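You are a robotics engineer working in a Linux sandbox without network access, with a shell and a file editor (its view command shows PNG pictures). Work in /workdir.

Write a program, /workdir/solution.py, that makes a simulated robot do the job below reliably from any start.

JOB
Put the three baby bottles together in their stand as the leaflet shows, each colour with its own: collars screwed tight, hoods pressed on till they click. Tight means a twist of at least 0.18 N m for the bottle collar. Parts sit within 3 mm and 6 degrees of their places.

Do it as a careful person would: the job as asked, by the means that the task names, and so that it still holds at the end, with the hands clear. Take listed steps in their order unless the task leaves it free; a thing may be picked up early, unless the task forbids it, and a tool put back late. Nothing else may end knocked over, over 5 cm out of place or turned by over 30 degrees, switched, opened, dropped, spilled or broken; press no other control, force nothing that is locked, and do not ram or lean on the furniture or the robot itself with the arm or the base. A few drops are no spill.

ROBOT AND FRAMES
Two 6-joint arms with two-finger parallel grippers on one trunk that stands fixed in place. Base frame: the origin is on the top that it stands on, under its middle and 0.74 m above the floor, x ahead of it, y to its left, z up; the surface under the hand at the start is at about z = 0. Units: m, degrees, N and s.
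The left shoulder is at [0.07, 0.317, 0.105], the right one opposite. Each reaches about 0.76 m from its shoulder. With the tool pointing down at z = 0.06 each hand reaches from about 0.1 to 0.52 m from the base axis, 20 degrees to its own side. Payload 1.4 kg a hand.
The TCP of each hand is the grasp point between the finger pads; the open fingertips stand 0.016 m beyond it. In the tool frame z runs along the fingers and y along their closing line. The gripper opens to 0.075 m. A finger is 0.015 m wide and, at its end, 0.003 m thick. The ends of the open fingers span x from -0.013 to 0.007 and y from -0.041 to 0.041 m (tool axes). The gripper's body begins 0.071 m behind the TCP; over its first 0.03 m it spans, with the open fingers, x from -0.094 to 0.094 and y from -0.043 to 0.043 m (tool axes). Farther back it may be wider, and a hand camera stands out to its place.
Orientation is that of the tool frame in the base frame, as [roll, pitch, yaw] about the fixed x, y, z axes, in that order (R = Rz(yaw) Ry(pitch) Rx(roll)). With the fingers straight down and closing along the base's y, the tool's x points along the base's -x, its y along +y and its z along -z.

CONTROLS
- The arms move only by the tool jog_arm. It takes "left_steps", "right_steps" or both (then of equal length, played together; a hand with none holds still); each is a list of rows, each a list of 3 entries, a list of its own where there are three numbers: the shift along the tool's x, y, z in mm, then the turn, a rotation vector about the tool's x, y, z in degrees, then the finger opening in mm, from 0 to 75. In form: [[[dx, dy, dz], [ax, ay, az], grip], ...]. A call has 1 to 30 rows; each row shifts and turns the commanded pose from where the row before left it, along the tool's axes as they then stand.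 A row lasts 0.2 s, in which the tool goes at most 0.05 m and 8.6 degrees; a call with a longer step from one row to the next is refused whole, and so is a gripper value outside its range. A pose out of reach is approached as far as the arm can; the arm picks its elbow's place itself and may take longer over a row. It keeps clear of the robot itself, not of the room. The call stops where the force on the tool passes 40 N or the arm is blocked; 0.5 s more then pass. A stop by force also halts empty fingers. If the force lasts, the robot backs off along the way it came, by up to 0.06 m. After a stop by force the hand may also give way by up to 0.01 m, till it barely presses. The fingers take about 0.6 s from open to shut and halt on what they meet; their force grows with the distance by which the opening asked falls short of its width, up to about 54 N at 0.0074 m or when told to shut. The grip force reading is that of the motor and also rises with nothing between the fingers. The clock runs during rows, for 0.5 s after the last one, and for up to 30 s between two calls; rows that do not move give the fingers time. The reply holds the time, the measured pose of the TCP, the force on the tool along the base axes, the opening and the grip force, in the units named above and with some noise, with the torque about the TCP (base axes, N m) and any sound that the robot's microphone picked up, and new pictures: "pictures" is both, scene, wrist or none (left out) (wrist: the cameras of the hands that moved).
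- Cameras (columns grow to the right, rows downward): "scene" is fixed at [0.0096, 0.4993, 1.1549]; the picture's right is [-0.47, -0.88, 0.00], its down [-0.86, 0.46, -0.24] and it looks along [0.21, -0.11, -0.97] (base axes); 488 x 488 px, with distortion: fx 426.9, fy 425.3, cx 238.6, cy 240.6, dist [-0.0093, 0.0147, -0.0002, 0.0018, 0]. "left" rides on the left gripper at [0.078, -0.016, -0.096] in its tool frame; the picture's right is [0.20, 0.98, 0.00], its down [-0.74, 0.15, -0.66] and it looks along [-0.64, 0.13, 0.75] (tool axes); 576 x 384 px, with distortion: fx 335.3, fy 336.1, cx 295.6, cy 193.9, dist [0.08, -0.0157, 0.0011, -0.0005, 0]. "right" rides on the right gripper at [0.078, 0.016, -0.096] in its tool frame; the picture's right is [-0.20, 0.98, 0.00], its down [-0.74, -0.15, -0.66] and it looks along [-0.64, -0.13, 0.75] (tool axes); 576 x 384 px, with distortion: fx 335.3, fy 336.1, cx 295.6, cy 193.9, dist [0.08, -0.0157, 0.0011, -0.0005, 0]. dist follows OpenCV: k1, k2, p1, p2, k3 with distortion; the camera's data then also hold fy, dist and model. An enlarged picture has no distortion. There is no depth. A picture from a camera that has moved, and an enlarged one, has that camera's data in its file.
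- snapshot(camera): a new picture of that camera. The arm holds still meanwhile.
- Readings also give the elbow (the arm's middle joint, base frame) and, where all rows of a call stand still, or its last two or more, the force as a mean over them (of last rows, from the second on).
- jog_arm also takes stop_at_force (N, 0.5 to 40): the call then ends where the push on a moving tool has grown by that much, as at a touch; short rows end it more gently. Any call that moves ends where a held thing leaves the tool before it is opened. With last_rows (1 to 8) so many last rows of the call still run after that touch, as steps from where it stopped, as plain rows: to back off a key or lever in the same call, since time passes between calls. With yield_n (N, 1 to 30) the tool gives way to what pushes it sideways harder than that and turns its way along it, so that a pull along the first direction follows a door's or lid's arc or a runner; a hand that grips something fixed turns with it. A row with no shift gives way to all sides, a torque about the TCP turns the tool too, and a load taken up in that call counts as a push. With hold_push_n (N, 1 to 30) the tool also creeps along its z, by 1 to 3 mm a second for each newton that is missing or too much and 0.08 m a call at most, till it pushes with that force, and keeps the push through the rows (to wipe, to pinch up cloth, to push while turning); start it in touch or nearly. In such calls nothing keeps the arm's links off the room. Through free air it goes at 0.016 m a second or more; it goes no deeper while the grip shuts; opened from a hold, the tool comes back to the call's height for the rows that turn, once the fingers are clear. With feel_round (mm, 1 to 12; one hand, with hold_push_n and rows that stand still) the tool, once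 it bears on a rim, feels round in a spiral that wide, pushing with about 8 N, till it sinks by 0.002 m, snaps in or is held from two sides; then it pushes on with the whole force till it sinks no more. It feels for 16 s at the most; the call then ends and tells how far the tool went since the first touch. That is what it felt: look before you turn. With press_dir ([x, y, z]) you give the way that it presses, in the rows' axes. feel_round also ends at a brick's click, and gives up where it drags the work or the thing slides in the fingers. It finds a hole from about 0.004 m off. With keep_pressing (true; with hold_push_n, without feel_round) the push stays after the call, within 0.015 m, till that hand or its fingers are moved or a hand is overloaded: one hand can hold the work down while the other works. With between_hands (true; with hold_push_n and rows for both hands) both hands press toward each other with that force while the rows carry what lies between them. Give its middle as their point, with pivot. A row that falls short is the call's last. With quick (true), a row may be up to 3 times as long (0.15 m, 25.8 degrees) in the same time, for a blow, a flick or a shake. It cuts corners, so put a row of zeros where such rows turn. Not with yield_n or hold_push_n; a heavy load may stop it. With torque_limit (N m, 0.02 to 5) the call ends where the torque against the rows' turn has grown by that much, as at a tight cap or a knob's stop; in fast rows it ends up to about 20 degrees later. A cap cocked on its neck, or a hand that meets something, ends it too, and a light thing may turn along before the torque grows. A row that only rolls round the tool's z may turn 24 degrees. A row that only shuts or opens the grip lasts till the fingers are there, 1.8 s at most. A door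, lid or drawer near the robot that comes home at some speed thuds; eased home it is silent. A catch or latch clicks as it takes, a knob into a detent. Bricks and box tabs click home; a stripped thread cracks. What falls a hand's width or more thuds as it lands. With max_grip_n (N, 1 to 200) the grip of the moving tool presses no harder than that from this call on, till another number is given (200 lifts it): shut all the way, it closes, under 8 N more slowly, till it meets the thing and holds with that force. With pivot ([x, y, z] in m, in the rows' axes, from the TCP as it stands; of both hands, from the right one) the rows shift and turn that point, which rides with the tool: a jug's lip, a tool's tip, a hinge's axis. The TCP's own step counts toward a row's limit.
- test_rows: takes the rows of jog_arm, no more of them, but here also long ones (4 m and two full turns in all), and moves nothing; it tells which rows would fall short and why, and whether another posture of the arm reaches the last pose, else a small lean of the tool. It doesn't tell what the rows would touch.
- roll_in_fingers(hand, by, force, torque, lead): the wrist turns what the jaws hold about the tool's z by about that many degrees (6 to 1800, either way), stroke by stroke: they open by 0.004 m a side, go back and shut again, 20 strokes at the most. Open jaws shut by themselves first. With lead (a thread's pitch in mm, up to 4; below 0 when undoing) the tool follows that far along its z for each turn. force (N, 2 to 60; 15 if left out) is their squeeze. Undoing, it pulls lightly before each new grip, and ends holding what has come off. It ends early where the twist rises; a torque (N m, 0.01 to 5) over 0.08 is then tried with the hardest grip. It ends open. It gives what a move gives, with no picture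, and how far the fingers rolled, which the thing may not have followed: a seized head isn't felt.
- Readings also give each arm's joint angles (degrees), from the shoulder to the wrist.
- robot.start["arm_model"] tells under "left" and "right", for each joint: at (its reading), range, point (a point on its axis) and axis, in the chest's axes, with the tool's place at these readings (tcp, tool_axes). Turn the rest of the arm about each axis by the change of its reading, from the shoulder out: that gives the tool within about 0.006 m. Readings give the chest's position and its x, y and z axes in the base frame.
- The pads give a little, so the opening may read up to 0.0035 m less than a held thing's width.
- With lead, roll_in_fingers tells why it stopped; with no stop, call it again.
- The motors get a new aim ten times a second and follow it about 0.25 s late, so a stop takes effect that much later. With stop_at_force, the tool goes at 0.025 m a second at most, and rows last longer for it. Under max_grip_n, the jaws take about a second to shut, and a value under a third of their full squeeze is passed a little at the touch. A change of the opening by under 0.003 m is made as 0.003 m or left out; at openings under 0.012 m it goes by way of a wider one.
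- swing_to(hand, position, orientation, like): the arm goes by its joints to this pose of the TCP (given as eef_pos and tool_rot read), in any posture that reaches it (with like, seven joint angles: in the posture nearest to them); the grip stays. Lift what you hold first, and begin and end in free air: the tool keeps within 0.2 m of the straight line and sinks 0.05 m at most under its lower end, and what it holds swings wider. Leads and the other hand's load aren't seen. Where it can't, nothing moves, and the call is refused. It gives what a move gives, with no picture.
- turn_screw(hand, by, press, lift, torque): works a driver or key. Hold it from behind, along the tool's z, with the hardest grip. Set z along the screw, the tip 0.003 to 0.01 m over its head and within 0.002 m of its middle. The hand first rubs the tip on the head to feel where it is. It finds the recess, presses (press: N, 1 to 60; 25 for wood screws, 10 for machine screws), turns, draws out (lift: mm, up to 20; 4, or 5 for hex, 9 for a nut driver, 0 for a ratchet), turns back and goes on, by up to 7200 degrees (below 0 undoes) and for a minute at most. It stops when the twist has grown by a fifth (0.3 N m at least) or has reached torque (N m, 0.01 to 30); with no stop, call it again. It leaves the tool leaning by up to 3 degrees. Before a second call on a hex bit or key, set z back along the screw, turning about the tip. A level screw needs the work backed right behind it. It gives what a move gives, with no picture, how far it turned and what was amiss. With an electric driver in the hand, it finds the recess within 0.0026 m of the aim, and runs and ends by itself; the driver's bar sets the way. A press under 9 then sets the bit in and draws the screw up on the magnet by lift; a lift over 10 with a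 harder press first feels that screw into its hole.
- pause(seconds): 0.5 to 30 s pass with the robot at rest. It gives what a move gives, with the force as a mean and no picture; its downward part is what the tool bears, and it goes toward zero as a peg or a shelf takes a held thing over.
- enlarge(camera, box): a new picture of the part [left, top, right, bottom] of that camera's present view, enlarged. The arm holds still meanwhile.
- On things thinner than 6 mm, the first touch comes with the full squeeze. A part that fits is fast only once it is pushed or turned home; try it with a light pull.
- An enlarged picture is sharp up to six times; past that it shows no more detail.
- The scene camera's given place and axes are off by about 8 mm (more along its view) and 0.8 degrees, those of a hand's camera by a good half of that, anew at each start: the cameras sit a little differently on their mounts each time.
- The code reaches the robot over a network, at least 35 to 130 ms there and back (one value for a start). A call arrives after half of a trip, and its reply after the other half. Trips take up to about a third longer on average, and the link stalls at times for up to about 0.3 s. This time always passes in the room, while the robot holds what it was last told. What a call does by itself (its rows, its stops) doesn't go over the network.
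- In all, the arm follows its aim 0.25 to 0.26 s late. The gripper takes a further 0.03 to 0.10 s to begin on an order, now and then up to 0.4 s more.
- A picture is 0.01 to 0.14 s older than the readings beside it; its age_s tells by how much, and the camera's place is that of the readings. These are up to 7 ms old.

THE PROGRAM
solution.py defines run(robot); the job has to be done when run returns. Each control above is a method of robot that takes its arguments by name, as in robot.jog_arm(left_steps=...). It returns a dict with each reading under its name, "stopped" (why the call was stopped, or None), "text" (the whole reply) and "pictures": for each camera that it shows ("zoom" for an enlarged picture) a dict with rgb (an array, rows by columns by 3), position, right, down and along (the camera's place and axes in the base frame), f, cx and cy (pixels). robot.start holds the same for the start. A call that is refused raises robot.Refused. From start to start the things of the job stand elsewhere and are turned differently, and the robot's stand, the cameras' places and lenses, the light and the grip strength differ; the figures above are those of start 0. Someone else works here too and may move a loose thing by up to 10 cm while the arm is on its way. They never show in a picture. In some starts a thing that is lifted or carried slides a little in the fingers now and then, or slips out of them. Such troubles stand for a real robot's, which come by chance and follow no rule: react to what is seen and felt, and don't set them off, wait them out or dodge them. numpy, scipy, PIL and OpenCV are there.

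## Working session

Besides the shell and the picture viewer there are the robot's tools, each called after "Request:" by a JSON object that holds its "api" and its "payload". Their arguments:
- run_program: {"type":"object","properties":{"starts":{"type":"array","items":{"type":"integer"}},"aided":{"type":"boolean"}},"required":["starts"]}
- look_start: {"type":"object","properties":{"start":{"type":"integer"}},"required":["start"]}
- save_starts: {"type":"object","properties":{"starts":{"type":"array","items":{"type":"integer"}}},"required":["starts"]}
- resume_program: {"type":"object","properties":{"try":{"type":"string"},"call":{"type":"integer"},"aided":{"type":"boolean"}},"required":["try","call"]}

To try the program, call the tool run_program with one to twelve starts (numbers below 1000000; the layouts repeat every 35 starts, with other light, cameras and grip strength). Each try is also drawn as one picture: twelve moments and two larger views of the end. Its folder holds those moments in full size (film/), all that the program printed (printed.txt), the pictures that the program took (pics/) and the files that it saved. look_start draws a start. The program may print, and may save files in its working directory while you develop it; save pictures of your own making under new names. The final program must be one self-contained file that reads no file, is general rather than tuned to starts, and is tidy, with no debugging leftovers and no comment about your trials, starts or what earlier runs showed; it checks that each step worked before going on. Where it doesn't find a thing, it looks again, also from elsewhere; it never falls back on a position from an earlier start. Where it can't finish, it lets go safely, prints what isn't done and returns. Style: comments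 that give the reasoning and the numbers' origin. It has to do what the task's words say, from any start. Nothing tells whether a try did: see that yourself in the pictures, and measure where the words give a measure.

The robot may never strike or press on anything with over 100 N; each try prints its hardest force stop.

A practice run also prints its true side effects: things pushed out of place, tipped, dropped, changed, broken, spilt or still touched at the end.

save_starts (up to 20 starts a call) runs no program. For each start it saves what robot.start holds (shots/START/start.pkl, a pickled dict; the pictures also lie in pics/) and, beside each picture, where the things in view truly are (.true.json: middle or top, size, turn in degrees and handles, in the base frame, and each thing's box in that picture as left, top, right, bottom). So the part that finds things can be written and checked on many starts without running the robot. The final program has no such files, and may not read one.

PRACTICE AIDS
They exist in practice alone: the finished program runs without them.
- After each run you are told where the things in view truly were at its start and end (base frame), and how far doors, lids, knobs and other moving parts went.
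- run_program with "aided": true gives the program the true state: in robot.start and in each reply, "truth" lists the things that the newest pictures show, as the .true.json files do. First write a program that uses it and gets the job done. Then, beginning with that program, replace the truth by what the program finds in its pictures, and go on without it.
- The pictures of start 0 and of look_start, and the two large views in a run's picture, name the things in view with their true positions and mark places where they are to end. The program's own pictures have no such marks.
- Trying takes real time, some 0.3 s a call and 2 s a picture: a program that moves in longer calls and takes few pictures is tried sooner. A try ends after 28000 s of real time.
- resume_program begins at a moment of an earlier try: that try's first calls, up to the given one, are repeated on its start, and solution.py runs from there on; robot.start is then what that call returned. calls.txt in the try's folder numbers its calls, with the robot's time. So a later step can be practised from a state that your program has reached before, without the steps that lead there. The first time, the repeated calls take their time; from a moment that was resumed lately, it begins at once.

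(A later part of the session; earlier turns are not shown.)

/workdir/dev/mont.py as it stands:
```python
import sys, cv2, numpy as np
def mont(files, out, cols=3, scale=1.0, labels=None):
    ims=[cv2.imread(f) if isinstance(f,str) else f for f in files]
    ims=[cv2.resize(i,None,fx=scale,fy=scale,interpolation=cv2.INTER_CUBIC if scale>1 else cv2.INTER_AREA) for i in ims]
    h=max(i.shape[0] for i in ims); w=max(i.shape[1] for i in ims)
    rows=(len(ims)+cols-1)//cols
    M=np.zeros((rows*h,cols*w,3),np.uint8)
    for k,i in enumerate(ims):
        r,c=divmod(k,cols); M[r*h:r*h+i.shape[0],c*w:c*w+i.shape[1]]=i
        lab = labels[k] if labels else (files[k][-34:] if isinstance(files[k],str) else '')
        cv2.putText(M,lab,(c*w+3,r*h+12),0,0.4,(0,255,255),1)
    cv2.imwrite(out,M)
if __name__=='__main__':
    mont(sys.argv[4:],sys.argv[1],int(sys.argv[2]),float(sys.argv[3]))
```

```bash
cd /workdir; sed -n 176,204p runs/067_start3026/trace.txt | cut -c1-220; ls dev/*.py | xargs grep -l "looks.pkl"; cat dev/mk.py; cat dev/seated.py | head -50; python3 dev/lk.py 067_start3026 359 360 -z 2 -p
```

```text
[342 631s]   look l  check<pick bt89/6 e(-3.2,-0.1,-2.8) t25/25
[345 635s]   look l  check<pick bt91/10 e(-3.0,-0.1,-2.4) t25/25
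[352 644s]   look l  watch bt*83/7 e(-2.5,-0.1,-1.8) t25/23
[352 644s] put beige teat lean 40 open 0.0101 q [-61.  19.  81.  40.  -0.   1.]
[352 644s] DROP beige teat row 5 of 17
[354 649s] trouble: the left arm was dropped on purpose
[359 660s]   look r  inspect<suppose gr80/6 yr78/6 gb63/9 pb42/3? yb63/10 bt84/9 bt70/9
[360 660s]   look r  sitting<accept gr79/6 yr79/6 gb66/9 pb59/3 yb61/10 bt84/9 bt69/8
[360 660s] sits True [-1.44 -0.49 -1.44] tilt 2.4
[360 660s] beige teat placed
[362 668s]   look r  inspect<suppose pr81/3 gb69/6 pb72/8 bt89/3 bt93/10 bt51/10! -beige teat
[365 677s]   look l  inspect<find bt96/10
[365 677s] grip beige teat [0.37 0.26 0.02] axis [ 0.01 -0.01  1.  ] left lean 30 h 31 q [ -7.  -6. 132.  24.   0.   1.] 0.2s
[367 680s]   look l  check<pick bt98/3 e(-2.6,0.3,0.2) t1/0
[370 684s]   look l  check<pick bt88/10 e(-2.7,0.2,0.5) t1/0
[376 691s]   look l  watch bt*92/6 e(-2.7,-0.0,1.6) t2/1
[376 691s] put beige teat lean 31 open 0.0104 q [-61.  29.  63.  58.  -1.  -1.]
[378 694s]   look l  watch<line_up bt*91/6 e(-0.3,0.9,2.5) t0/1 gc92/10 yc81/10 ph86/10 yh96/8 bv98/3 e(-1.5,0.2,0.4) t1/0 yb88/6 bt84/10 bt45/7!
[381 697s]   look l  watch<line_up bt*89/7 e(-1.3,1.3,3.1) t1/1 gc93/10 gh90/3 yc79/10 ph87/10 yh95/7 bv82/4 e(-1.6,0.1,0.4) t1/0 gb84/7 yb91/6 bt83/10 bt52/5?
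[383 698s]   look l  watch<line_up bt*88/7 e(-0.7,1.5,3.2) t0/1 gc92/10 gh98/3 yc79/10 ph83/10 yh91/7 bv85/3 e(-1.7,0.2,0.4) t1/0 gb82/9 yb90/6 bt86/10 bt49/5?
[384 700s] let_go off [ 0.86 -1.75  3.01] F [ 1.9 -2.7  4.4] 
[387 704s]   look l  sitting<accept pc97/10 gc85/7 gh93/10 yc84/8 ph84/10 yh95/8 yb89/5 bt85/10 bt96/4 e(-1.0,0.4,1.3) t1/0 bt38/8!
[387 704s] sits True [-0.02 -1.59  0.54] tilt 0.9
[387 704s] beige teat placed
[387 704s] review beige teat  [ 0.47 -0.08  0.01]
[396 728s]   look r  inspect<review gr85/6 pr75/5 yr84/6 pc88/10 gb53/10 yb67/10 bt86/10 bt69/4 bt84/4 e(-0.7,0.4,1.0) t1/0
[398 732s]   look r  inspect<review gr91/3 pr83/3 pc83/7 gb77/6 pb77/10 yb67/4 bt76/10 bt52/10! bt84/10 e(-0.7,0.4,1.0) t1/0
[400 734s]   look r  inspect<review yb60/4 bt86/10 bt58/10!
[400 734s] review beige teat done [ 0.47 -0.08  0.01]
dev/hits.py
dev/hits2.py
dev/lk.py
dev/replay.py
dev/seated.py
dev/teats.py
dev/wrap.py
import glob,sys,re
s=''.join(open(f).read() for f in sorted(glob.glob('/workdir/src/*.py')))
open('/workdir/dev/S.py','w').write(s)
if sys.argv[1:2]==['dev']:
    for x in sys.argv[2:]: s+='\n'+open(f'/workdir/dev/exp/{x}.py').read()
    open('/workdir/solution.py','w').write("import os\nos.environ['OMP_NUM_THREADS']=os.environ['OPENBLAS_NUM_THREADS']='1'\nSOURCE=r'''"+s+"'''\n"+'''import sys,types; sys.path.insert(0,'/workdir/dev')
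import wrap
def run(robot):
    open('S.py','w').write(SOURCE); S=types.ModuleType('S'); exec(compile(SOURCE,'S.py','exec'),S.__dict__); wrap.run(S,robot)
''')
if sys.argv[1:]==['final']: open('/workdir/solution.py','w').write(s)
import sys,glob,pickle,numpy as np
from collections import Counter,defaultdict
def looks(run):
    out=[]; f=open(run+'/looks.pkl','rb')
    while True:
        try: out.append(pickle.load(f))
        except Exception: return out
Sx=defaultdict(list); neg=[]; runs=0
for r in sys.argv[1:]:
  for run in sorted(glob.glob(f'/workdir/runs/{r}_*')):
    try: K=looks(run)
    except Exception: continue
    runs+=1; seen=set()
    for d in K:
        for x in d['rec']:
            if x.get('seated') and x['score'] is not None and x['share']>.4: Sx[x['guess'][0]].append((x['score'],x['share'],x['res']==0))
        st=[t for t in d['things'] if t[2]]
        for t in st:
            top=not any(u is not t and np.linalg.norm((u[0][2]-t[0][2])[:2])<.02 and u[0][2][2]>t[0][2][2]+(.0 if t[0][0]!='teat' else -.03) and (u[0][0]!='teat' or t[0][0] not in('collar','hood')) for u in st)
            if t[3]<.1 and top and (t[0][0],t[0][1]) not in seen: seen.add((t[0][0],t[0][1])); neg.append((run[-13:],d['n'],t[0][0],t[0][1],round(t[3],2)))
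for k,v in Sx.items():
    v=np.array(v); print(k,len(v),'miss',int(v[:,2].sum()),'hist of score',np.histogram(v[:,0],[0,.1,.2,.25,.3,.35,.4,.45,.5,.6,.7,1.01])[0])
print(runs,'runs; tops with credit<.1:',len(neg)); print(*neg,sep='\n')
```

View /workdir/v/a.png

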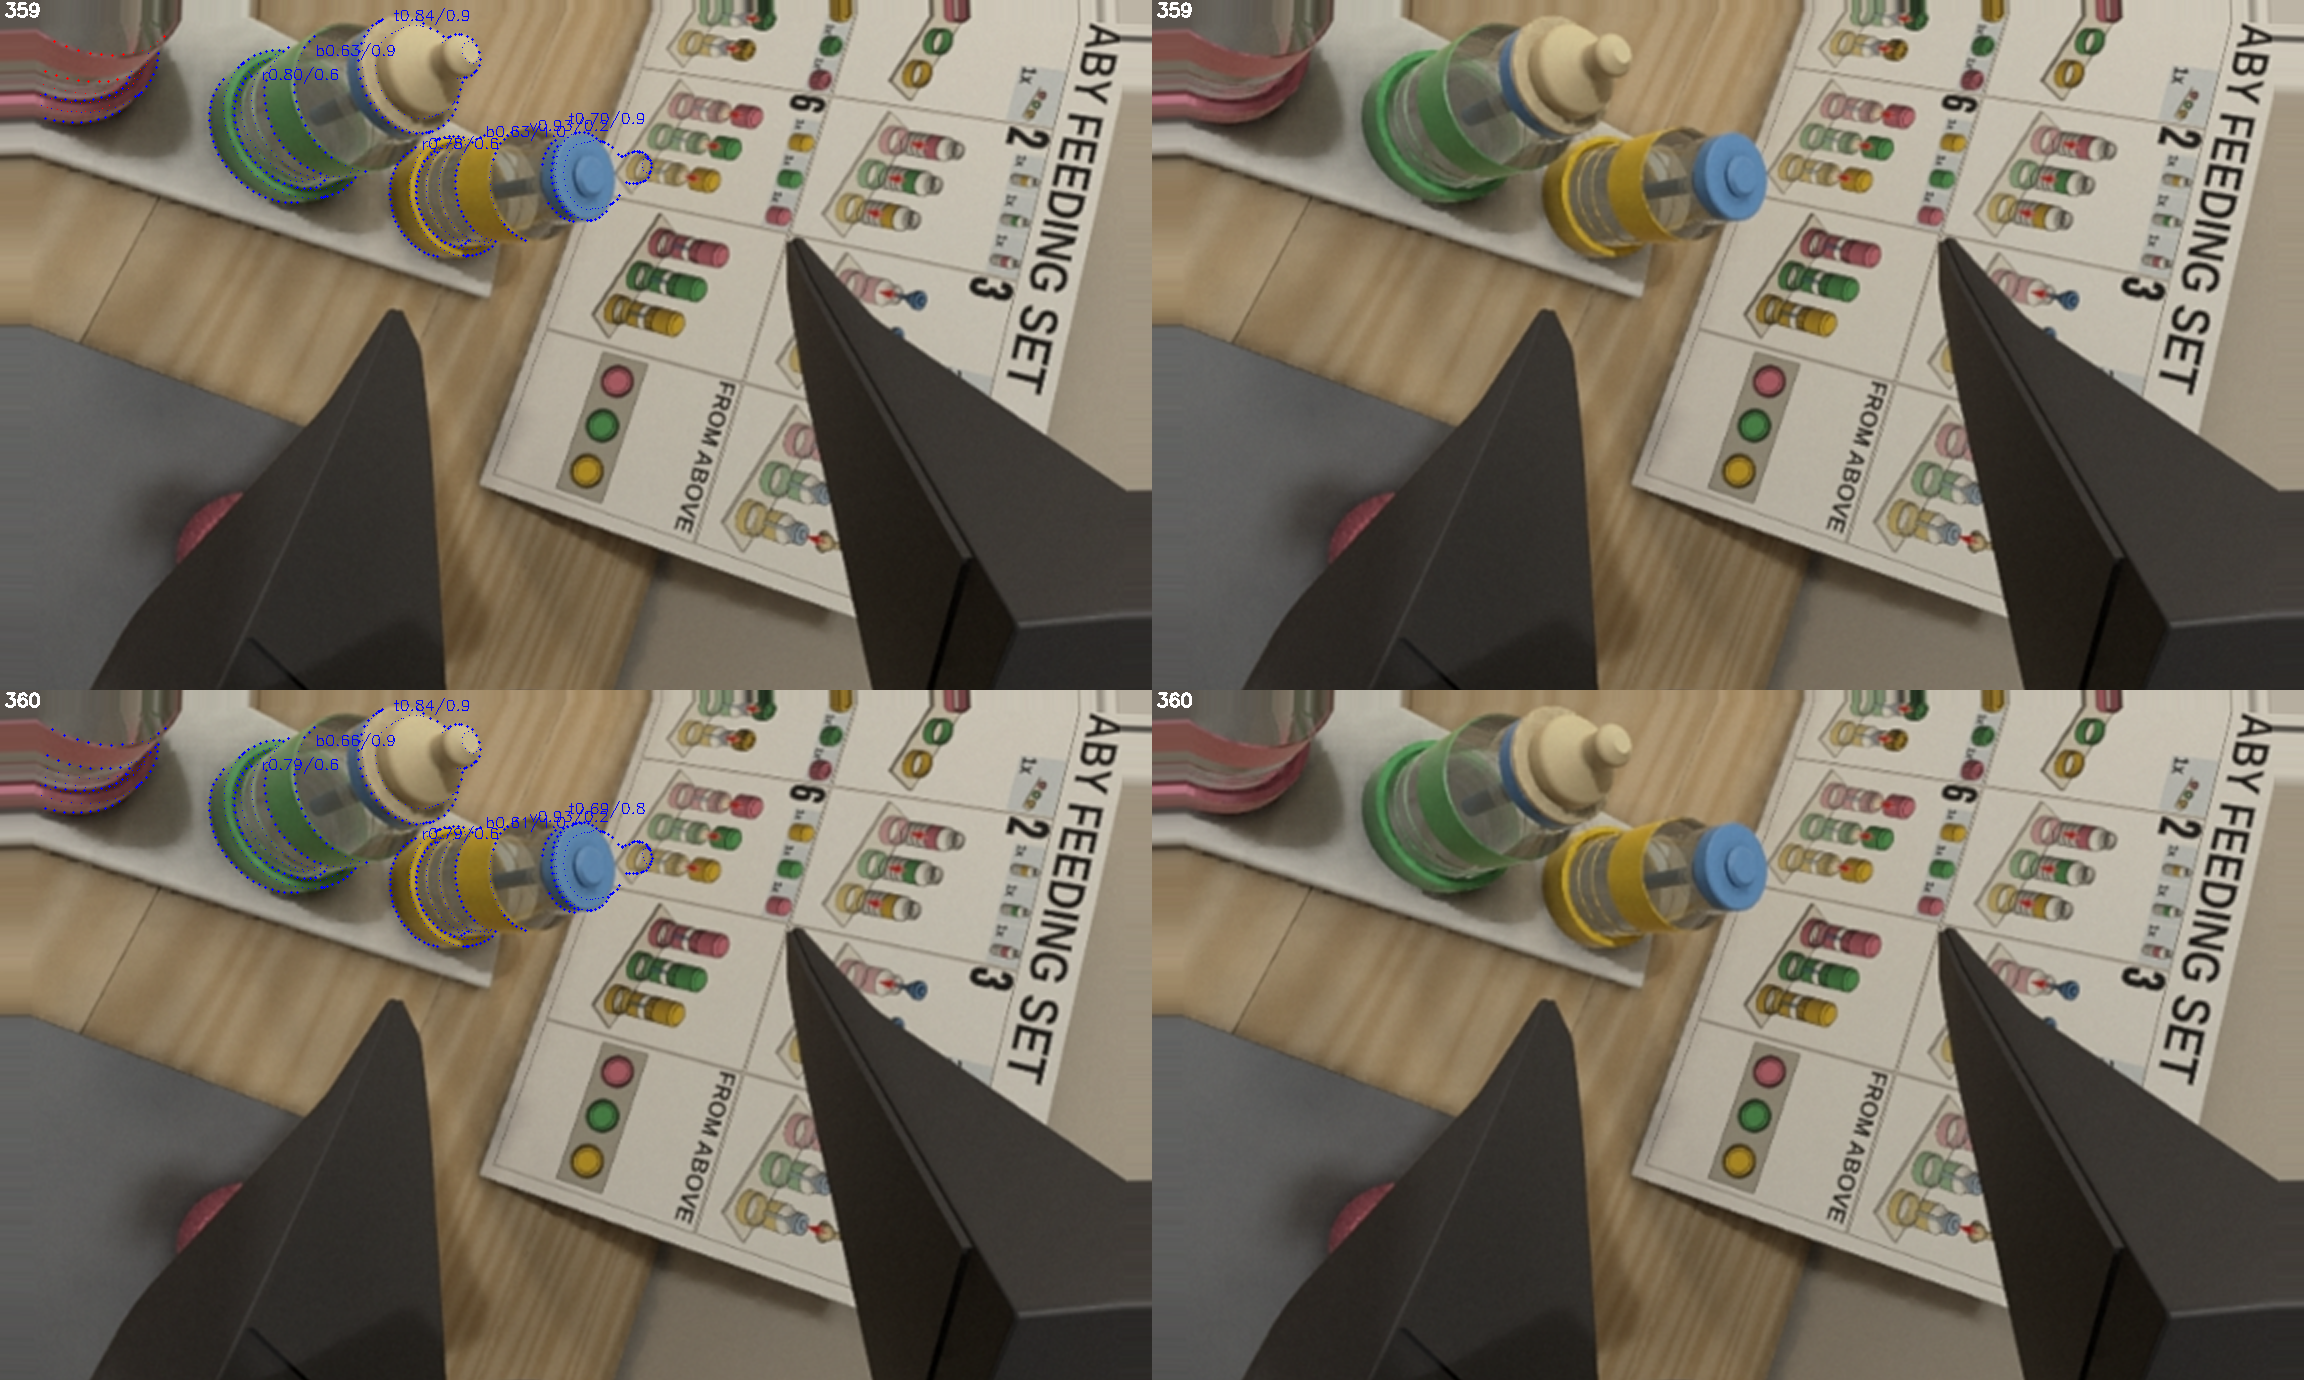

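```bash
cd /workdir; sed -n 1,330p src/20*.py
```

```text
# ------------------------------------------------------------------------------ pictures
# Colours are told by their tint, log(R/G) and log(B/G), taken against that of the wooden top, so
# that neither the light nor a camera's cast matters. Of the tint's two parts, `cold` runs from
# pink to green and `deep` from blue over grey and wood to yellow.

GRIPPER_ROW = 335                                   # from this row on the hand sees its own body


def tint(rgb):
    light = np.log(rgb + 4)
    return light[..., [0, 2]] - light[..., 1:2]


def blur(image, width):
    return cv2.GaussianBlur(image.astype(np.float32), (0, 0), width)


def sample(image, at):
    at = at.astype(np.float32)
    return cv2.remap(image, at[..., 0], at[..., 1], cv2.INTER_LINEAR, borderMode=cv2.BORDER_REPLICATE)


def wood_tint(views):
    """The commonest of the brownish tints."""
    pixels = np.concatenate([blur(view.rgb, 1.5)[::3, ::3].reshape(-1, 3) for view in views])
    counts, reds, blues = np.histogram2d(*tint(pixels[pixels[:, 1] > 50]).T, 120, [[0, .6], [-.8, -.2]])
    i, j = np.unravel_index(blur(counts, 4).argmax(), counts.shape)
    return np.float32([reds[i] + .0025, blues[j] + .0025])


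def undistorted(picture):
    """The picture as a plain pinhole camera would take it, and which of its pixels are real."""
    lens = np.array([[picture["f"], 0, picture["cx"]], [0, picture["fy"], picture["cy"]], [0, 0, 1]])
    plain = lens.copy()
    plain[1, 1] = picture["f"]
    maps = cv2.initUndistortRectifyMap(lens, np.array(picture["dist"], float), None, plain,
                                       picture["rgb"].shape[1::-1], cv2.CV_32FC1)
    real = cv2.remap(np.ones(maps[0].shape, np.uint8), *maps, cv2.INTER_NEAREST)
    real[GRIPPER_ROW:] = 0
    return (cv2.remap(picture["rgb"], *maps, cv2.INTER_CUBIC, borderMode=cv2.BORDER_REPLICATE),
            cv2.erode(real, np.ones((7, 7)), borderValue=0))


class View:
    """A hand camera's picture, with the arm's readings at that moment."""

    def __init__(self, arm, picture):
        self.arm, self.motors, self.slack, self.opening = arm, arm.motors, arm.slack.copy(), arm.opening
        self.f, self.centre = picture["f"], np.array([picture["cx"], picture["cy"]])
        self.rgb, self.real = undistorted(picture)

    def developed(self):
        """A copy that also tells how much each pixel looks like each of the parts' colours."""
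        view = copy(self)
        view.develop()
        return view

    def develop(self):
        self.image = blur(self.rgb, .7)
        red, blue = np.moveaxis(tint(self.image) - self.arm.wood, -1, 0)
        self.cold, self.deep = cold, deep = -.87 * red - .48 * blue, .48 * red - .87 * blue
        self.fingers = self.finger_mask()
        lit = ramp(self.image.max(2), 18, 35)
        # A teat is only 0.02 to 0.05 colder than the wood and the boards, so their level is taken locally.
        smooth, level = blur(cold, 1.8), np.zeros((96, 144), np.float32)
        small, usable = smooth[::4, ::4], ((self.image[..., 1] > 50) & ~self.fingers)[::4, ::4]
        for band in (.03, .02, .012, .012):
            plain = usable & (small - level < band) & (level - small < .02 + band / 3)
            level = blur(small * plain, 8) / (blur(plain, 8) + 1e-3)
        above = smooth - cv2.resize(level, cold.shape[::-1])
        # A sheen takes most of the depth out of yellow plastic, but leaves it 0.25 colder than the wood.
        sheen = ramp(self.image.max(2), 150, 220) * ramp(cold, .1, .22) * ramp(-cold, -.5, -.35)
        self.likeness = {name: (lit * like).astype(np.float32) for name, like in {
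            "green": ramp(cold - .6 * np.maximum(deep, 0), .1, .45) * ramp(deep, -.6, -.45),
            "pink": ramp(-cold, .08, .32),
            "yellow": ramp(deep + .25 * sheen, .2, .6) * ramp(cold, .03, .15),
            "blue": ramp(-deep, .38, .58) * ramp(cold, 0, .05) * ramp(-cold, -.45, -.3),
            "beige": ramp(above, .005, .024) * ramp(-above, -.14, -.09) * ramp(deep, -.24, -.14)
            * ramp(-deep, -.4, -.28)}.items()}

    def finger_mask(self):
        place, axes = self.arm.camera()
        mask = np.zeros_like(self.real)
        for flip in ([1, 1, 1], [1, -1, 1]):
            for piece in FINGER_PIECES:
                corners = self.pixel(((piece.points + [0, self.opening / 2, 0]) * flip - place) @ axes)
                cv2.fillConvexPoly(mask, cv2.convexHull(corners.round().astype(np.int32)), 1)
        return cv2.dilate(mask, np.ones((7, 7))) >= self.real

    def pose(self, faults=None):
        """The camera's true place and axes, for one set of faults or a stack of them."""
        arm = self.arm
        faults = arm.faults if faults is None else faults
        p, R = forward(arm.foot(faults), self.motors + joint_error(self.motors, self.slack, faults))
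        place, axes = arm.camera(faults)
        return p + apply(R, place), R @ axes

    def pixel(self, points):
        return points[..., :2] / np.maximum(points[..., 2:], .01) * self.f + self.centre

    def ray(self, pixels):
        return np.concatenate([(pixels - self.centre) / self.f, np.ones(pixels.shape[:-1] + (1,))], -1)

    def covers(self, pixels):
        return sample(self.real, pixels[None])[0] > 0

    def hidden(self, points):
        place, axes = self.arm.camera()
        return behind_fingers(place, points @ axes.T + place, self.opening)


# ------------------------------------------------------------------------------ fitting a part to a picture
# Here things are given in the camera's frame. A part's edges are of three sorts: its RIM against
# the background, a CREASE between two of its faces, and a printed LINE.

RIM, CREASE, LINE = range(3)
GOOD = .5                                           # share of edges that must match; true fits get 0.7 to 1
Edges = namedtuple("Edges", "points pixels normals lengths sorts share")
Sighting = namedtuple("Sighting", "thing covariance score share")


def cast(thing, rays, outlines=OUTLINE):
    """Depth at which each ray meets the part's skin from outside (inf if not), and which piece of it."""
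    inward = np.linalg.inv(thing.axes())
    (ox, oy, oz), (dx, dy, dz) = -inward @ thing.place, inward @ rays.T
    outline = np.array(outlines[thing.kind])[..., None] / 1000
    (r0, h0), (r1, h1) = outline[:-1].swapaxes(0, 1), outline[1:].swapaxes(0, 1)
    h1 = np.where(h0 == h1, h0 + 1e-5, h1)          # a flat face is a very blunt cone
    slope = (r1 - r0) / (h1 - h0)
    apex = r0 + slope * (oz - h0)
    a, b = dx * dx + dy * dy - (slope * dz) ** 2, ox * dx + oy * dy - apex * slope * dz
    with np.errstate(all="ignore"):
        t = (-b - np.sign(h1 - h0) * np.sqrt(b * b - a * (ox * ox + oy * oy - apex * apex))) / a
        h = oz + t * dz
        t = np.where(((h - h0) * (h - h1) <= 0) & (t > 0), t, np.inf)
    return t.min(0), t.argmin(0)


def edges_of(view, thing, others):
    """Points on the edges that the part shows, past the fingers and the other things."""
    axes = thing.axes()
    eye, outline = np.linalg.solve(axes, -thing.place), np.array(OUTLINE[thing.kind]) / 1000
    printed = np.array(PRINTED.get(thing.kind, [])).reshape(-1, 2) / 1000
    points, strokes = [], []                        # each point stands for a short stroke of its edge
    for r, h in [*np.unique(outline[outline[:, 0] > 0], axis=0), *printed]:
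        count = int(r / .0005) + 6
        x, y = np.cos(np.arange(count) * 2 * np.pi / count), np.sin(np.arange(count) * 2 * np.pi / count)
        if thing.kind == "bottle":                  # its far side is too pale through the plastic
            x, y = np.array([x, y])[:, x * eye[0] + y * eye[1] > r]
        points.append(np.c_[r * x, r * y, h + 0 * x])
        strokes.append(np.c_[-y, x, 0 * x] * 2 * np.pi * r / count)
    sorts = np.repeat([RIM] * (len(points) - len(printed)) + [LINE] * len(printed), [len(p) for p in points])
    for (r0, h0), (r1, h1) in zip(outline, outline[1:]):
        grazing = (r0 + (r1 - r0) / (h1 - h0 + 1e-9) * (eye[2] - h0)) / (np.hypot(*eye[:2]) + 1e-9)
        count = int(np.hypot(r1 - r0, h1 - h0) / .0025) + 1
        for side in (1, -1) if abs(grazing) < 1 else ():
            out = about(2, np.arctan2(eye[1], eye[0]) + side * np.arccos(grazing))[:, 0]
            stroke = ((r1 - r0) * out + (h1 - h0) * UP) / count
            points.append(r0 * out + h0 * UP + (np.arange(count)[:, None] + .5) * stroke)
            strokes.append(np.tile(stroke, (count, 1)))
    points, strokes = thing.place + np.concatenate(points) @ axes.T, np.concatenate(strokes) @ axes.T
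    sorts = np.r_[sorts, np.full(len(points) - len(sorts), RIM)]
    if not len(points):
        return Edges(*[np.zeros(0)] * 5, 0)
    pixels = view.pixel(points)
    along = view.pixel(points + strokes / 2) - view.pixel(points - strokes / 2)
    lengths, normals, depth = norm(along, axis=1), unit(along[:, ::-1] * [1, -1]), points[:, 2]

    # A ray just on either side of each point tells what sort of edge it lies on, if any.
    aside = normals * np.maximum(.3, .00012 * view.f / depth)[:, None]
    reach, piece = (x.reshape(2, -1) for x in cast(thing, view.ray(np.r_[pixels - aside, pixels + aside])))
    hit, faces = np.isfinite(reach), unit(np.diff(outline, axis=0))
    normals[hit[1] & ~hit[0]] *= -1
    front = reach.min(0) > depth - .004
    rim = (hit[0] != hit[1]) & front & (sorts == RIM)
    crease = hit.all(0) & front & (reach.min(0) < depth + .004) & (sorts == RIM)
    crease &= ((faces[piece[0]] * faces[piece[1]]).sum(1) < .8) | (reach.max(0) > depth + .01)
    sorts[crease] = CREASE
    whole = lengths[rim].sum() + 1e-9
    if thing.kind == "bottle":                      # end on, hardly anything of it shows
        whole /= max(ramp(np.hypot(*unit(eye - MIDDLE["bottle"] * UP)[:2]), .2, .5), .01)
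    keep = (rim | crease | (sorts == LINE) & ~hit.any(0)) & view.covers(pixels) & (depth > .02)
    keep[keep] = ~view.hidden(points[keep])
    for other in others:
        if keep.any() and angle_between(unit(other.middle()), unit(thing.middle())) < (
                .075 / norm(other.middle()) + .065 / norm(thing.middle())):
            at = np.nonzero(keep)[0]
            beyond = cast(other, view.ray(pixels[at] + 3 * normals[at]))[0]
            keep[at] = cast(other, view.ray(pixels[at] - 2 * normals[at]), COVER)[0] > depth[at] - .002
            if other.colour == thing.colour:
                sorts[at[np.isfinite(beyond) & (sorts[at] == RIM)]] = CREASE
    share = lengths[rim & keep].sum() / whole
    return Edges(points[keep], pixels[keep], normals[keep], lengths[keep], sorts[keep], share)


def edge_evidence(view, edges, colour, span, faint):
    """Along each edge point's normal: where the picture has edges, and how well they suit."""
    steps = np.arange(-span - 3, span + 3.1, .5)
    across, sorts = edges.normals[:, None, ::-1] * [1, -1], edges.sorts[:, None]
    at = edges.pixels[:, None] + steps[:, None] * edges.normals[:, None]

    def profile(image):
        return (sample(image, at - 1.5 * across) + sample(image, at) + sample(image, at + 1.5 * across)) / 3

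    rgb, like = profile(view.image), profile(view.likeness[colour])
    change = norm(rgb[:, 7:-5] - rgb[:, 5:-7], axis=2)
    contrast = change / (rgb[:, 6:-6].mean(2) + 25)
    inside, outside = like[:, 1:-11], like[:, 11:-1]
    # A teat's edge against wood has a third of the contrast of the coloured parts' edges.
    sharp = np.minimum(contrast / (.06 if colour == "beige" else .18), 1) * .8 + .2 * np.minimum(2 * contrast, 1)
    suits = np.where(sorts == RIM, np.maximum(inside - outside, np.maximum(.1 * inside, .45 * faint)) * sharp,
                     .6 * np.maximum(np.minimum(inside, outside), .6 * faint) * np.minimum(contrast / .2, 1))
    if (sorts == LINE).any():
        ink = profile({"yellow": .6 * view.deep + .4 * view.cold, "green": view.cold, "pink": -view.cold}[colour])
        ridge = ink[:, 6:-6] - np.maximum(ink[:, 1:-11], ink[:, 11:-1])
        suits = np.where(sorts == LINE, .8 * ramp(ridge, .01, .08), suits)
        change = np.where(sorts == LINE, ink[:, 6:-6], change)
    before, here, after = change[:, :-2], change[:, 1:-1], change[:, 2:]
    between = .25 * np.clip((before - after) / np.minimum(before - 2 * here + after, -1e-9), -1, 1)
    return steps[7:-7] + between, suits[:, 1:-1] * ((here >= after) & (here > before))


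def edge_rates(view, edges, thing):
    """How far each edge point moves along its normal per change of the thing's state."""
    points, normals = edges.points, edges.normals
    pull = np.c_[normals, -(normals * points[:, :2]).sum(1) / points[:, 2]] * view.f / points[:, 2:]
    return np.c_[pull, np.cross(np.cross(points - thing.place, pull), thing.axis)]


def best_shift(view, edges, colour, reach, faint):
    """The shift in the picture that puts the most of the part's colour just inside its rim."""
    rim = np.nonzero(edges.sorts == RIM)[0][::2]
    step = max(1.5, reach / 12)
    grid = np.stack(np.meshgrid(*2 * [np.arange(-12, 13) * step]), -1).reshape(-1, 1, 2)
    grid = grid[norm(grid[:, 0], axis=1) <= reach]

    def sides(image, wide):
        return [sample(image, edges.pixels[rim] + grid + way * wide * edges.normals[rim]) for way in (-1, 1)]

    gain = sum(np.subtract(*sides(view.likeness[colour], wide)) for wide in (1 + step / 2, 2 + 1.5 * step))
    if faint:
        inside, outside = sides(view.image, .5 + step / 2)
        gain += 2 * ramp(norm(inside - outside, axis=2) / (inside.mean(2) + 25), .03, .15)
    return grid[np.argmax(gain @ edges.lengths[rim] * (1 - .3 * (norm(grid[:, 0], axis=1) / reach) ** 2)), 0]


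def fit(view, guess, covariance, others=(), faint=False):
    """Draw a guess with this covariance onto the picture's edges. None if too little of it shows.
    For a part whose tint is `faint`, any edge counts for something."""
    thing = guess.carried(np.zeros(3), np.eye(3))
    scale = view.f / max(thing.middle()[2], .03)
    belief = np.linalg.inv(4 * covariance + guess.spread(.003, rad(4)))
    for stage, span in enumerate((0, 7, 5, 3.5, 2.5)):
        edges = edges_of(view, thing, others)
        if (edges.sorts == RIM).sum() < 8:
            return None
        rates = edge_rates(view, edges, thing)
        if stage == 0:
            doubt = np.sqrt(np.einsum("ij,jk,ik->i", rates, covariance, rates)[edges.sorts == RIM].mean())
            thing.place += np.r_[best_shift(view, edges, thing.colour, np.clip(3 * doubt, 4, 50), faint) / scale, 0]
            continue
        span *= max(1, scale / 1800)
        offsets, suits = edge_evidence(view, edges, thing.colour, round(span), faint)
        change = np.zeros(6)
        # Each point is drawn to the edges near it, and "near" narrows from round to round.
        for near in span * np.array([.6, .4, .3, .22]):
            off = offsets - (rates @ change)[:, None]
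            pulls = suits * np.exp(-.5 * (off / near) ** 2)
            total = pulls.sum(1) + .15
            weights = np.minimum(edges.lengths, 4) / 12 / total / near ** 2      # one independent value in 12 px
            information = rates.T @ (rates * (weights * pulls.sum(1))[:, None]) + belief
            change = np.linalg.solve(information, rates.T @ (weights * (pulls * offsets).sum(1))
                                     + belief @ (guess.state() - thing.state()))
        thing.nudge(change)
    matched = (np.minimum(2 * suits, 1) * (abs(off) < 1 + .0003 * scale)).max(1)
    counts = edges.lengths * np.array([1, .15, .3])[edges.sorts]
    # The outlines and the lens are good to about 0.2 mm across the view and 0.6 % along it;
    # the width of squeezed rubber tells little of its distance.
    floor = thing.spread(.0002 + .25 / scale, rad(.8))
    floor[:3, :3] += np.outer(thing.middle(), thing.middle()) * (.006 + .03 * thing.dent.any()) ** 2
    floor[3:, 3:] += np.outer(thing.axis, thing.axis)
    return Sighting(thing, np.linalg.inv(information) + floor, matched @ counts / counts.sum(), edges.share)


def silhouette(view, thing, step=2):
    """A grid of pixels round the part, and which of them it covers."""
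    middle = thing.middle()
    reach = {"vent": .068, "teat": .033}.get(thing.kind, .042) * view.f * norm(middle) / middle[2] ** 2
    ticks = np.arange(-reach, reach, max(step, reach / 22))
    grid = view.pixel(middle) + np.stack(np.meshgrid(ticks, ticks), -1)
    return grid, np.isfinite(cast(thing, view.ray(grid.reshape(-1, 2)))[0]).reshape(grid.shape[:2])


def tilted(tilt, count):
    """Axes at this tilt (degrees), spread evenly all round."""
    return list(about(2, 2 * np.pi * np.arange(count) / count) @ about(1, rad(tilt)) @ UP)


def resting_axes(kind, dropped):
    """The ways in which a part may lie about: upright, with one side up on a board's edge, on its
    side, or on its head."""
    axes = [UP] + tilted(18, 6 * (kind in ("teat", "collar", "hood")))
    if kind in ("bottle", "vent") or dropped and kind != "ring":
        axes += tilted(LYING.get(kind, 90), 16)
    return axes + [-UP] * (dropped and kind in ("vent", "collar", "hood"))


def any_axes(kind):
    """Axes some 25 degrees apart, for a part that has caught on something in its fall."""
    tilts = np.arange(0, 91 if kind == "bottle" else 181, 22.5)     # a bottle's band is the same both ways
    return [axis for tilt in tilts for axis in tilted(tilt, max(round(16 * np.sin(rad(tilt))), 1))]


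def apparent_size(view, thing):
    grid, covered = silhouette(view, thing)
    return covered.sum() * (grid[0, 1, 0] - grid[0, 0, 0]) ** 2


def overlap(view, thing, patch, centre=None):
    """Common share of a patch and a part's silhouette; given the patch's centre, the part is
    first moved onto it."""
    grid, covered = silhouette(view, thing)
    size, area = covered.sum() * (grid[0, 1, 0] - grid[0, 0, 0]) ** 2, patch.sum()
    if not .22 * size < area < 2.5 * size:
        return 0
    if centre is not None:
        shift = centre - grid[covered].mean(0)
        grid, thing.place = grid + shift, thing.place + np.r_[shift * thing.middle()[2] / view.f, 0]
```

```bash
cd /workdir; cat dev/teats.py; cat dev/wrap.py; cat dev/sv.py; df -h /workdir | tail -1; for r in $(ls runs | grep _start | cut -d_ -f1 | sort -u); do echo -n "$r:$(ls runs/${r}_*/looks.pkl 2>/dev/null | wc -l)/$(ls -d runs/${r}_*/pics 2>/dev/null | wc -l) "; done
```

```text
import sys,glob,pickle,numpy as np
def looks(run):
    out=[]; f=open(run+'/looks.pkl','rb')
    while True:
        try: out.append(pickle.load(f))
        except Exception: return out
A=[];B=[]
for r in sys.argv[1:]:
  for run in sorted(glob.glob(f'/workdir/runs/{r}_*')):
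    try: K=looks(run)
    except Exception: continue
    prev=None
    for d in K:
        for x in d['rec']:
            if x['guess'][0]=='teat' and not x['held'] and x['score'] is not None and x['share']>.25:
                if x.get('seated'): A.append((x['score'],x['share']))
        if d['where'][0] in('sitting','sits') :
            t=[t for t in d['things'] if t[0][0]=='teat' and not t[2] and t[0][2][2]>.1]
            xs=[x for x in d['rec'] if x['guess'][0]=='teat' and not x.get('seated') and x['score'] is not None and np.linalg.norm(x['guess'][2])<.2]
            if t and xs: B.append((xs[0]['score'],xs[0]['share']))
bins=[0,.5,.6,.65,.68,.7,.75,.8,1.01]
for name,v in (('seated',A),('just placed',B)):
    v=np.array(v)
    for lo,hi in((.25,.4),(.4,.6),(.6,1.1)): print(name,lo,hi,np.histogram(v[(v[:,1]>=lo)&(v[:,1]<hi),0],bins)[0])
print(bins)
"dev wrapper: logs calls, sightings and truth comparisons"
import os,sys,time,traceback,pickle,builtins
import numpy as np
from base import Log
HALF=dict(bottle=.055,vent=.0415,teat=.0185,collar=.0135,hood=.0235,ring=.0115)
def plain(t): return (t.kind,t.colour,t.place.copy(),t.axis.copy(),t.dent.copy())
def instrument(S,r,out,looks):
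    np.set_printoptions(precision=2,suppress=True,linewidth=220)
    import cv2; cv2.setNumThreads(1)
    G={}
    def w(*a): out.write(f'[{r.n} {r.last["time_s"]:.0f}s] '+' '.join(map(str,a))+'\n'); out.flush()
    def pr(*a):
        w(*a)
        if str(a[0]).startswith(('trouble','given','not done')):
            G['troubles']=G.get('troubles',0)+1
            if G['troubles']<3 and str(a[0]).startswith('trouble'): builtins.print(r.n,str(a[0])[9:90])
    S.print=pr
    def truth(t):
        p=t.carried(*t.holder.pose()) if t.holder else t; c=p.at(HALF[t.kind])
        o=[x for x in r.last.get('truth',[]) if x['name'].split()[-1]==t.kind]
        if not o: return ''
        x=min(o,key=lambda x:S.norm(x['centre']-c)); e=(c-x['centre'])*1000
        return f' e({e[0]:.1f},{e[1]:.1f},{e[2]:.1f}) t{S.deg(np.arccos(p.axis[2])):.0f}/{x.get("tilt",0)}' if S.norm(e)<60 else ''
    fit=S.fit; track=S.World.track; study=S.World.study
    def fit_(view,guess,cov,others=(),*a):
        s=fit(view,guess,cov,others,*a); G.setdefault('fits',[]).append((guess,s,others)); G.setdefault('covs',[]).append(cov); return s
    def track_(self,view,thing):
        G['fits']=[]; G['covs']=[]; s=track(self,view,thing); G['seen'].append((thing,s,*G['fits'][0])); g,f,o=G['fits'][0]
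        G['rec'].append(dict(guess=plain(g),cov=G['covs'][0],fit=f and plain(f.thing),score=f and f.score,share=f and f.share,others=[plain(x) for x in o],res=s,held=bool(thing.holder),seated=thing.seated)); return s
    def study_(self,view,*a):
        G['seen']=[]; G['rec']=[]; before=list(self.things); shown=study(self,view,*a); f=sys._getframe(1); names=[]
        while f and len(names)<4 and f.f_code.co_name not in('assemble','run'): names.append(f.f_code.co_name); f=f.f_back
        w('  look',view.arm.side[0],view.n if view.n!=r.n else '','<'.join([x for x in names[1:] if x not in('g','add_part')][:2]),' '.join(f'{t.colour[0]}{t.kind[0]}{"*"*bool(t.holder)}{s.score*100:.0f}/{s.share*10:.0f}{"" if sc else "!" if sc==0 else "?"}'+(truth(t) if (t.holder or t is G.get("part") or t is G.get("top")) and t in self.things else '') for t,sc,g,s,o in G['seen'] if s and s.share>.25),
          *[f'+{t}{t.middle()}' for t in self.things if t not in before],*[f'-{t}' for t in before if t not in self.things])
        a=view.arm; pickle.dump(dict(n=view.n,side=a.side,faults=a.faults,mount=a.mount,wood=a.wood,motors=view.motors,slack=view.slack,opening=view.opening,rec=G['rec'],where=names[1:],things=[(plain(t),t.holder and t.holder.side,t.seated,t.credit) for t in self.things]),looks); looks.flush()
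        return shown
    vi=S.View.__init__
    def vi_(self,*a): vi(self,*a); self.n=r.n
    S.View.__init__=vi_
    play=S.Arm.play
    def play_(self,aims,*a,**k):
        aims=list(aims); rec=dict(side=self.side,n=r.n+1,aim0=self.aim.copy(),m0=self.motors.copy(),aims=np.array(aims),k=k,by=sys._getframe(1).f_code.co_name,rest=k.get('rest',2))
        x=play(self,aims,*a,**k); rec.update(aim1=self.aim.copy(),m1=self.motors.copy(),ok=x,F=self.reading('ft_force')); pickle.dump(rec,plays); plays.flush()
        if 'torque_limit' in k: w('  turn F',rec['F'],'T',self.reading('ft_torque'),'STOP'*('torque' in self.halt) or self.halt[:60],self.heard[-40:])
        if rec['by']=='push_down' and k.get('rest')==3: w('  press F',rec['F'],self.halt[:60],self.heard[-40:])
        return x
    S.Arm.play=play_; plays=open(os.path.dirname(os.path.abspath(looks.name))+'/plays.pkl','wb')
    route=S.route
    def route_(arm,q1,room,*a):
        t=time.process_time(); ok=False
        try: x=route(arm,q1,room,*a); ok=x; return x
        finally:
            t=time.process_time()-t
            if not ok or len(ok)>1: pickle.dump(dict(n=r.n,side=arm.side,q0=arm.posture(),q1=q1,foot=arm.foot(),balls=arm.balls(),faults=arm.faults,room=room.__dict__,way=ok,t=t),open('routes.pkl','ab'))
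    S.route=route_
    S.fit=fit_; S.World.track=track_; S.World.study=study_
    def trace(name,fn):
        f=getattr(S.Job,name)
        def g(self,*a,**k):
            t=time.process_time(); G['job']=self; fn(self,a,None); x=f(self,*a,**k); fn(self,a,(x,time.process_time()-t)); return x
        setattr(S.Job,name,g)
    def cg(s,a,x):
        G['part']=a[0]; G['top']=a[1][-1]
        if x and x[0]: (arm,grip,R,sp),t=x; len(a)>2 or w("grip"+" SNUG"*(sp<.01),a[0],a[0].middle(),'axis',a[0].axis,arm.side,'lean',round(S.lean_of(grip)),'h',round(1000*S.height_of(grip)),'q',S.deg(S.inverse(arm.foot(),*S.tool_for(grip,a[0].place,a[0].axis,R))).round(),f'{t:.1f}s')
    trace('choose_grip',cg)
    trace('choose_push',lambda s,a,x: x and w('nudge',a[0],a[0].middle(),'axis',a[0].axis,x[0][0].side,'from',x[0][2],'to',x[0][3],'z',x[0][1][:,2],f'{x[1]:.1f}s'))
    trace('push_down',lambda s,a,x: x or a[0].seated or w('tap',a[0]))
    trace('back_out',lambda s,a,x: w('back_out',a[0].pose()[0]))
    trace('put',lambda s,a,x: x or w('put',a[0].load,'lean',round(S.lean_of(a[0].load)),'open',a[0].opening,'q',S.deg(S.inverse(a[0].foot(),*S.tool_for(a[0].load,S.seat_of(a[1],a[0].load.kind),S.UP,a[2]))).round()))
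    trace('set_down',lambda s,a,x: x or w('set_down',a[0].load))
    def lg(s,a,x):
        if not x: p,R=a[0].pose(); l=a[0].load; w('let_go off',(p+R@l.place-a[1])*1000,'F',a[0].reading('ft_force'),(a[0].reply['stopped'] or '')[:50])
    trace('let_go',lg)
    def st(s,a,x):
        t=G['part']=s.on_top(a[0])
        if x and t: base=S.base_of(a[0],t.kind); w('sits',bool(x[0]),(t.middle()-base.at(S.HANDLING[t.kind].seat+S.MIDDLE[t.kind]))*1000,'tilt',round(S.deg(np.arccos(t.axis[2])),1))
        elif x: w('sits: gone')
    trace('sitting',st)
    trace('review',lambda s,a,x: w('review',a[0][-1],'done' if x else '',a[0][0].place))
    def cs(s,a,x):
        G['part']=a[0][-1]
        if x: w('stroke',x[0][0].side,round(S.lean_of(x[0][1])),S.deg(x[0][2]))
    trace('choose_stroke',cs)
    trace('survey',lambda s,a,x: x and w('survey',f'{x[1]:.0f}s cpu','leaflet',np.array(s.leaflet),'pegs',np.array(s.pegs).ravel(),'missing',s.world.missing(),len(s.world.things)))
    trace('survey',lambda s,a,x: x and pickle.dump(dict(means=[np.float16(s.table.mean(i)) for i in range(3)],leaflet=s.leaflet,pegs=s.pegs,things=[plain(t) for t in s.world.things]),open('table.pkl','wb')))
    return G
def run(S,robot):
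    r=Log(robot); t0=time.time(); out=open('trace.txt','w'); G=instrument(S,r,out,open('looks.pkl','wb'))
    try: S.run(r)
    except Exception: traceback.print_exc(file=out); traceback.print_exc(limit=-3,file=sys.stdout)
    import resource; j=G.get('job'); print('END',j and [j.stage(s) for s in j.stacks.values()],'MB',resource.getrusage(0).ru_maxrss//1024,'troubles',G.get('troubles',0),'calls',r.n,'robot',round(r.last['time_s']),'wall',round(time.time()-t0),'cpu',round(time.process_time()))
"offline survey harness"
import sys,os,glob,time,pickle; sys.path.insert(0,'/workdir/dev')
os.environ['OMP_NUM_THREADS']=os.environ['OPENBLAS_NUM_THREADS']='1'
import S
from S import *
from base import load,getpic
from mont import mont
cv2.setNumThreads(1)
np.set_printoptions(precision=3,suppress=True,linewidth=200)
HALF=dict(bottle=.055,vent=.0415,teat=.0185,collar=.0135,hood=.0235,ring=.0115)
class Fake:
    def __init__(s,start): s.start=start
    def jog_arm(s,**k): return s.next
    def snapshot(s,camera): return {'pictures':{camera:s.pic}}
def views_of(run):
    L=load(run); rob=Fake(L[0][3]); arms={k:Arm(rob,k) for k in SIDES}; V={k:[] for k in SIDES}; P={k:[] for k in SIDES}; T={}
    for n,name,k,d in L:
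        for t in d.get('truth',[]): T[(t['name'],tuple(t['centre']))]=t
        if name=='jog_arm':
            s='left' if 'left_steps' in k else 'right'; a=arms[s]; b=a.motors; a.read(d); a.slack=np.clip(a.slack-(a.motors-b)/rad(.2)*(abs(a.motors-b)>rad(1)),-1,1)
        if name=='snapshot' and k['camera']!='scene':
            a=arms[k['camera']]; rob.pic=getpic(d); p=a.snapshot(); V[a.side].append(View(a,p)); V[a.side][-1].n=n; P[a.side].append(p)
    for k in SIDES: arms[k].wood=wood_tint(V[k])
    return arms,V,truths(T.values())
def truths(T):
    out=[]
    for t in T:
        k=t['name'].split()[-1]; c=np.array(t['centre'])
        if k=='stand': out+=[('ring',c+.09*j*about(2,rad(t['yaw']))[:,0]+[0,0,.0035],0) for j in(-1,0,1)]
        elif k in HALF: out.append((k,c-[0,0,.0005*(k in('hood','collar','teat'))],t['tilt']))
    return out
def match(T,t):
    c=t.at(HALF[t.kind]); o=[x for x in T if x[0]==t.kind]
    x=min(o,key=lambda x:norm(x[1]-c)); return c-x[1],deg(np.arccos(t.axis[2]))-x[2]
def draw(view,items,z=2):
    im=cv2.resize(view.rgb[...,::-1],None,fx=z,fy=z,interpolation=cv2.INTER_CUBIC)
    for s,col,*oth in items:
        e=edges_of(view,s.thing,oth[0] if oth else [])
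        for u,k in zip(e.pixels,e.sorts): cv2.circle(im,tuple(np.round((u+.5)*z-.5).astype(int).tolist()),1 if z>1 and k==0 else 0,col,-1)
        u=view.pixel(s.thing.middle())*z; cv2.putText(im,f'{s.thing.kind[0]}{s.score:.2f}/{s.share:.1f}',(int(u[0])-30,int(u[1])-25*z),0,.5,col,1)
    return im
ALL=[(c,k) for c in KINDS for k in KINDS[c]]
/dev/vda        252G   13G   69G  17% /
003:0/0 004:0/0 005:0/0 006:0/0 007:0/0 008:0/0 009:0/0 010:0/0 011:0/0 012:0/0 013:0/0 014:0/0 015:0/0 016:0/0 017:0/0 018:2/0 019:4/0 020:0/0 021:1/0 022:4/0 023:1/0 024:0/0 026:6/0 027:12/0 028:12/0 029:12/0 030:12/0 031:1/0 032:1/0 033:1/0 034:6/0 035:0/0 036:0/0 037:2/0 038:0/0 039:1/0 040:12/0 041:12/0 042:0/0 043:1/0 044:0/0 045:0/0 046:8/0 047:0/0 048:8/0 049:8/0 050:8/0 051:8/8 052:0/12 053:0/1 054:0/1 055:0/1 056:0/1 057:0/1 058:0/1 059:0/1 060:6/6 061:8/8 062:8/8 063:0/12 064:0/12 065:0/2 066:6/6 067:8/8 
```

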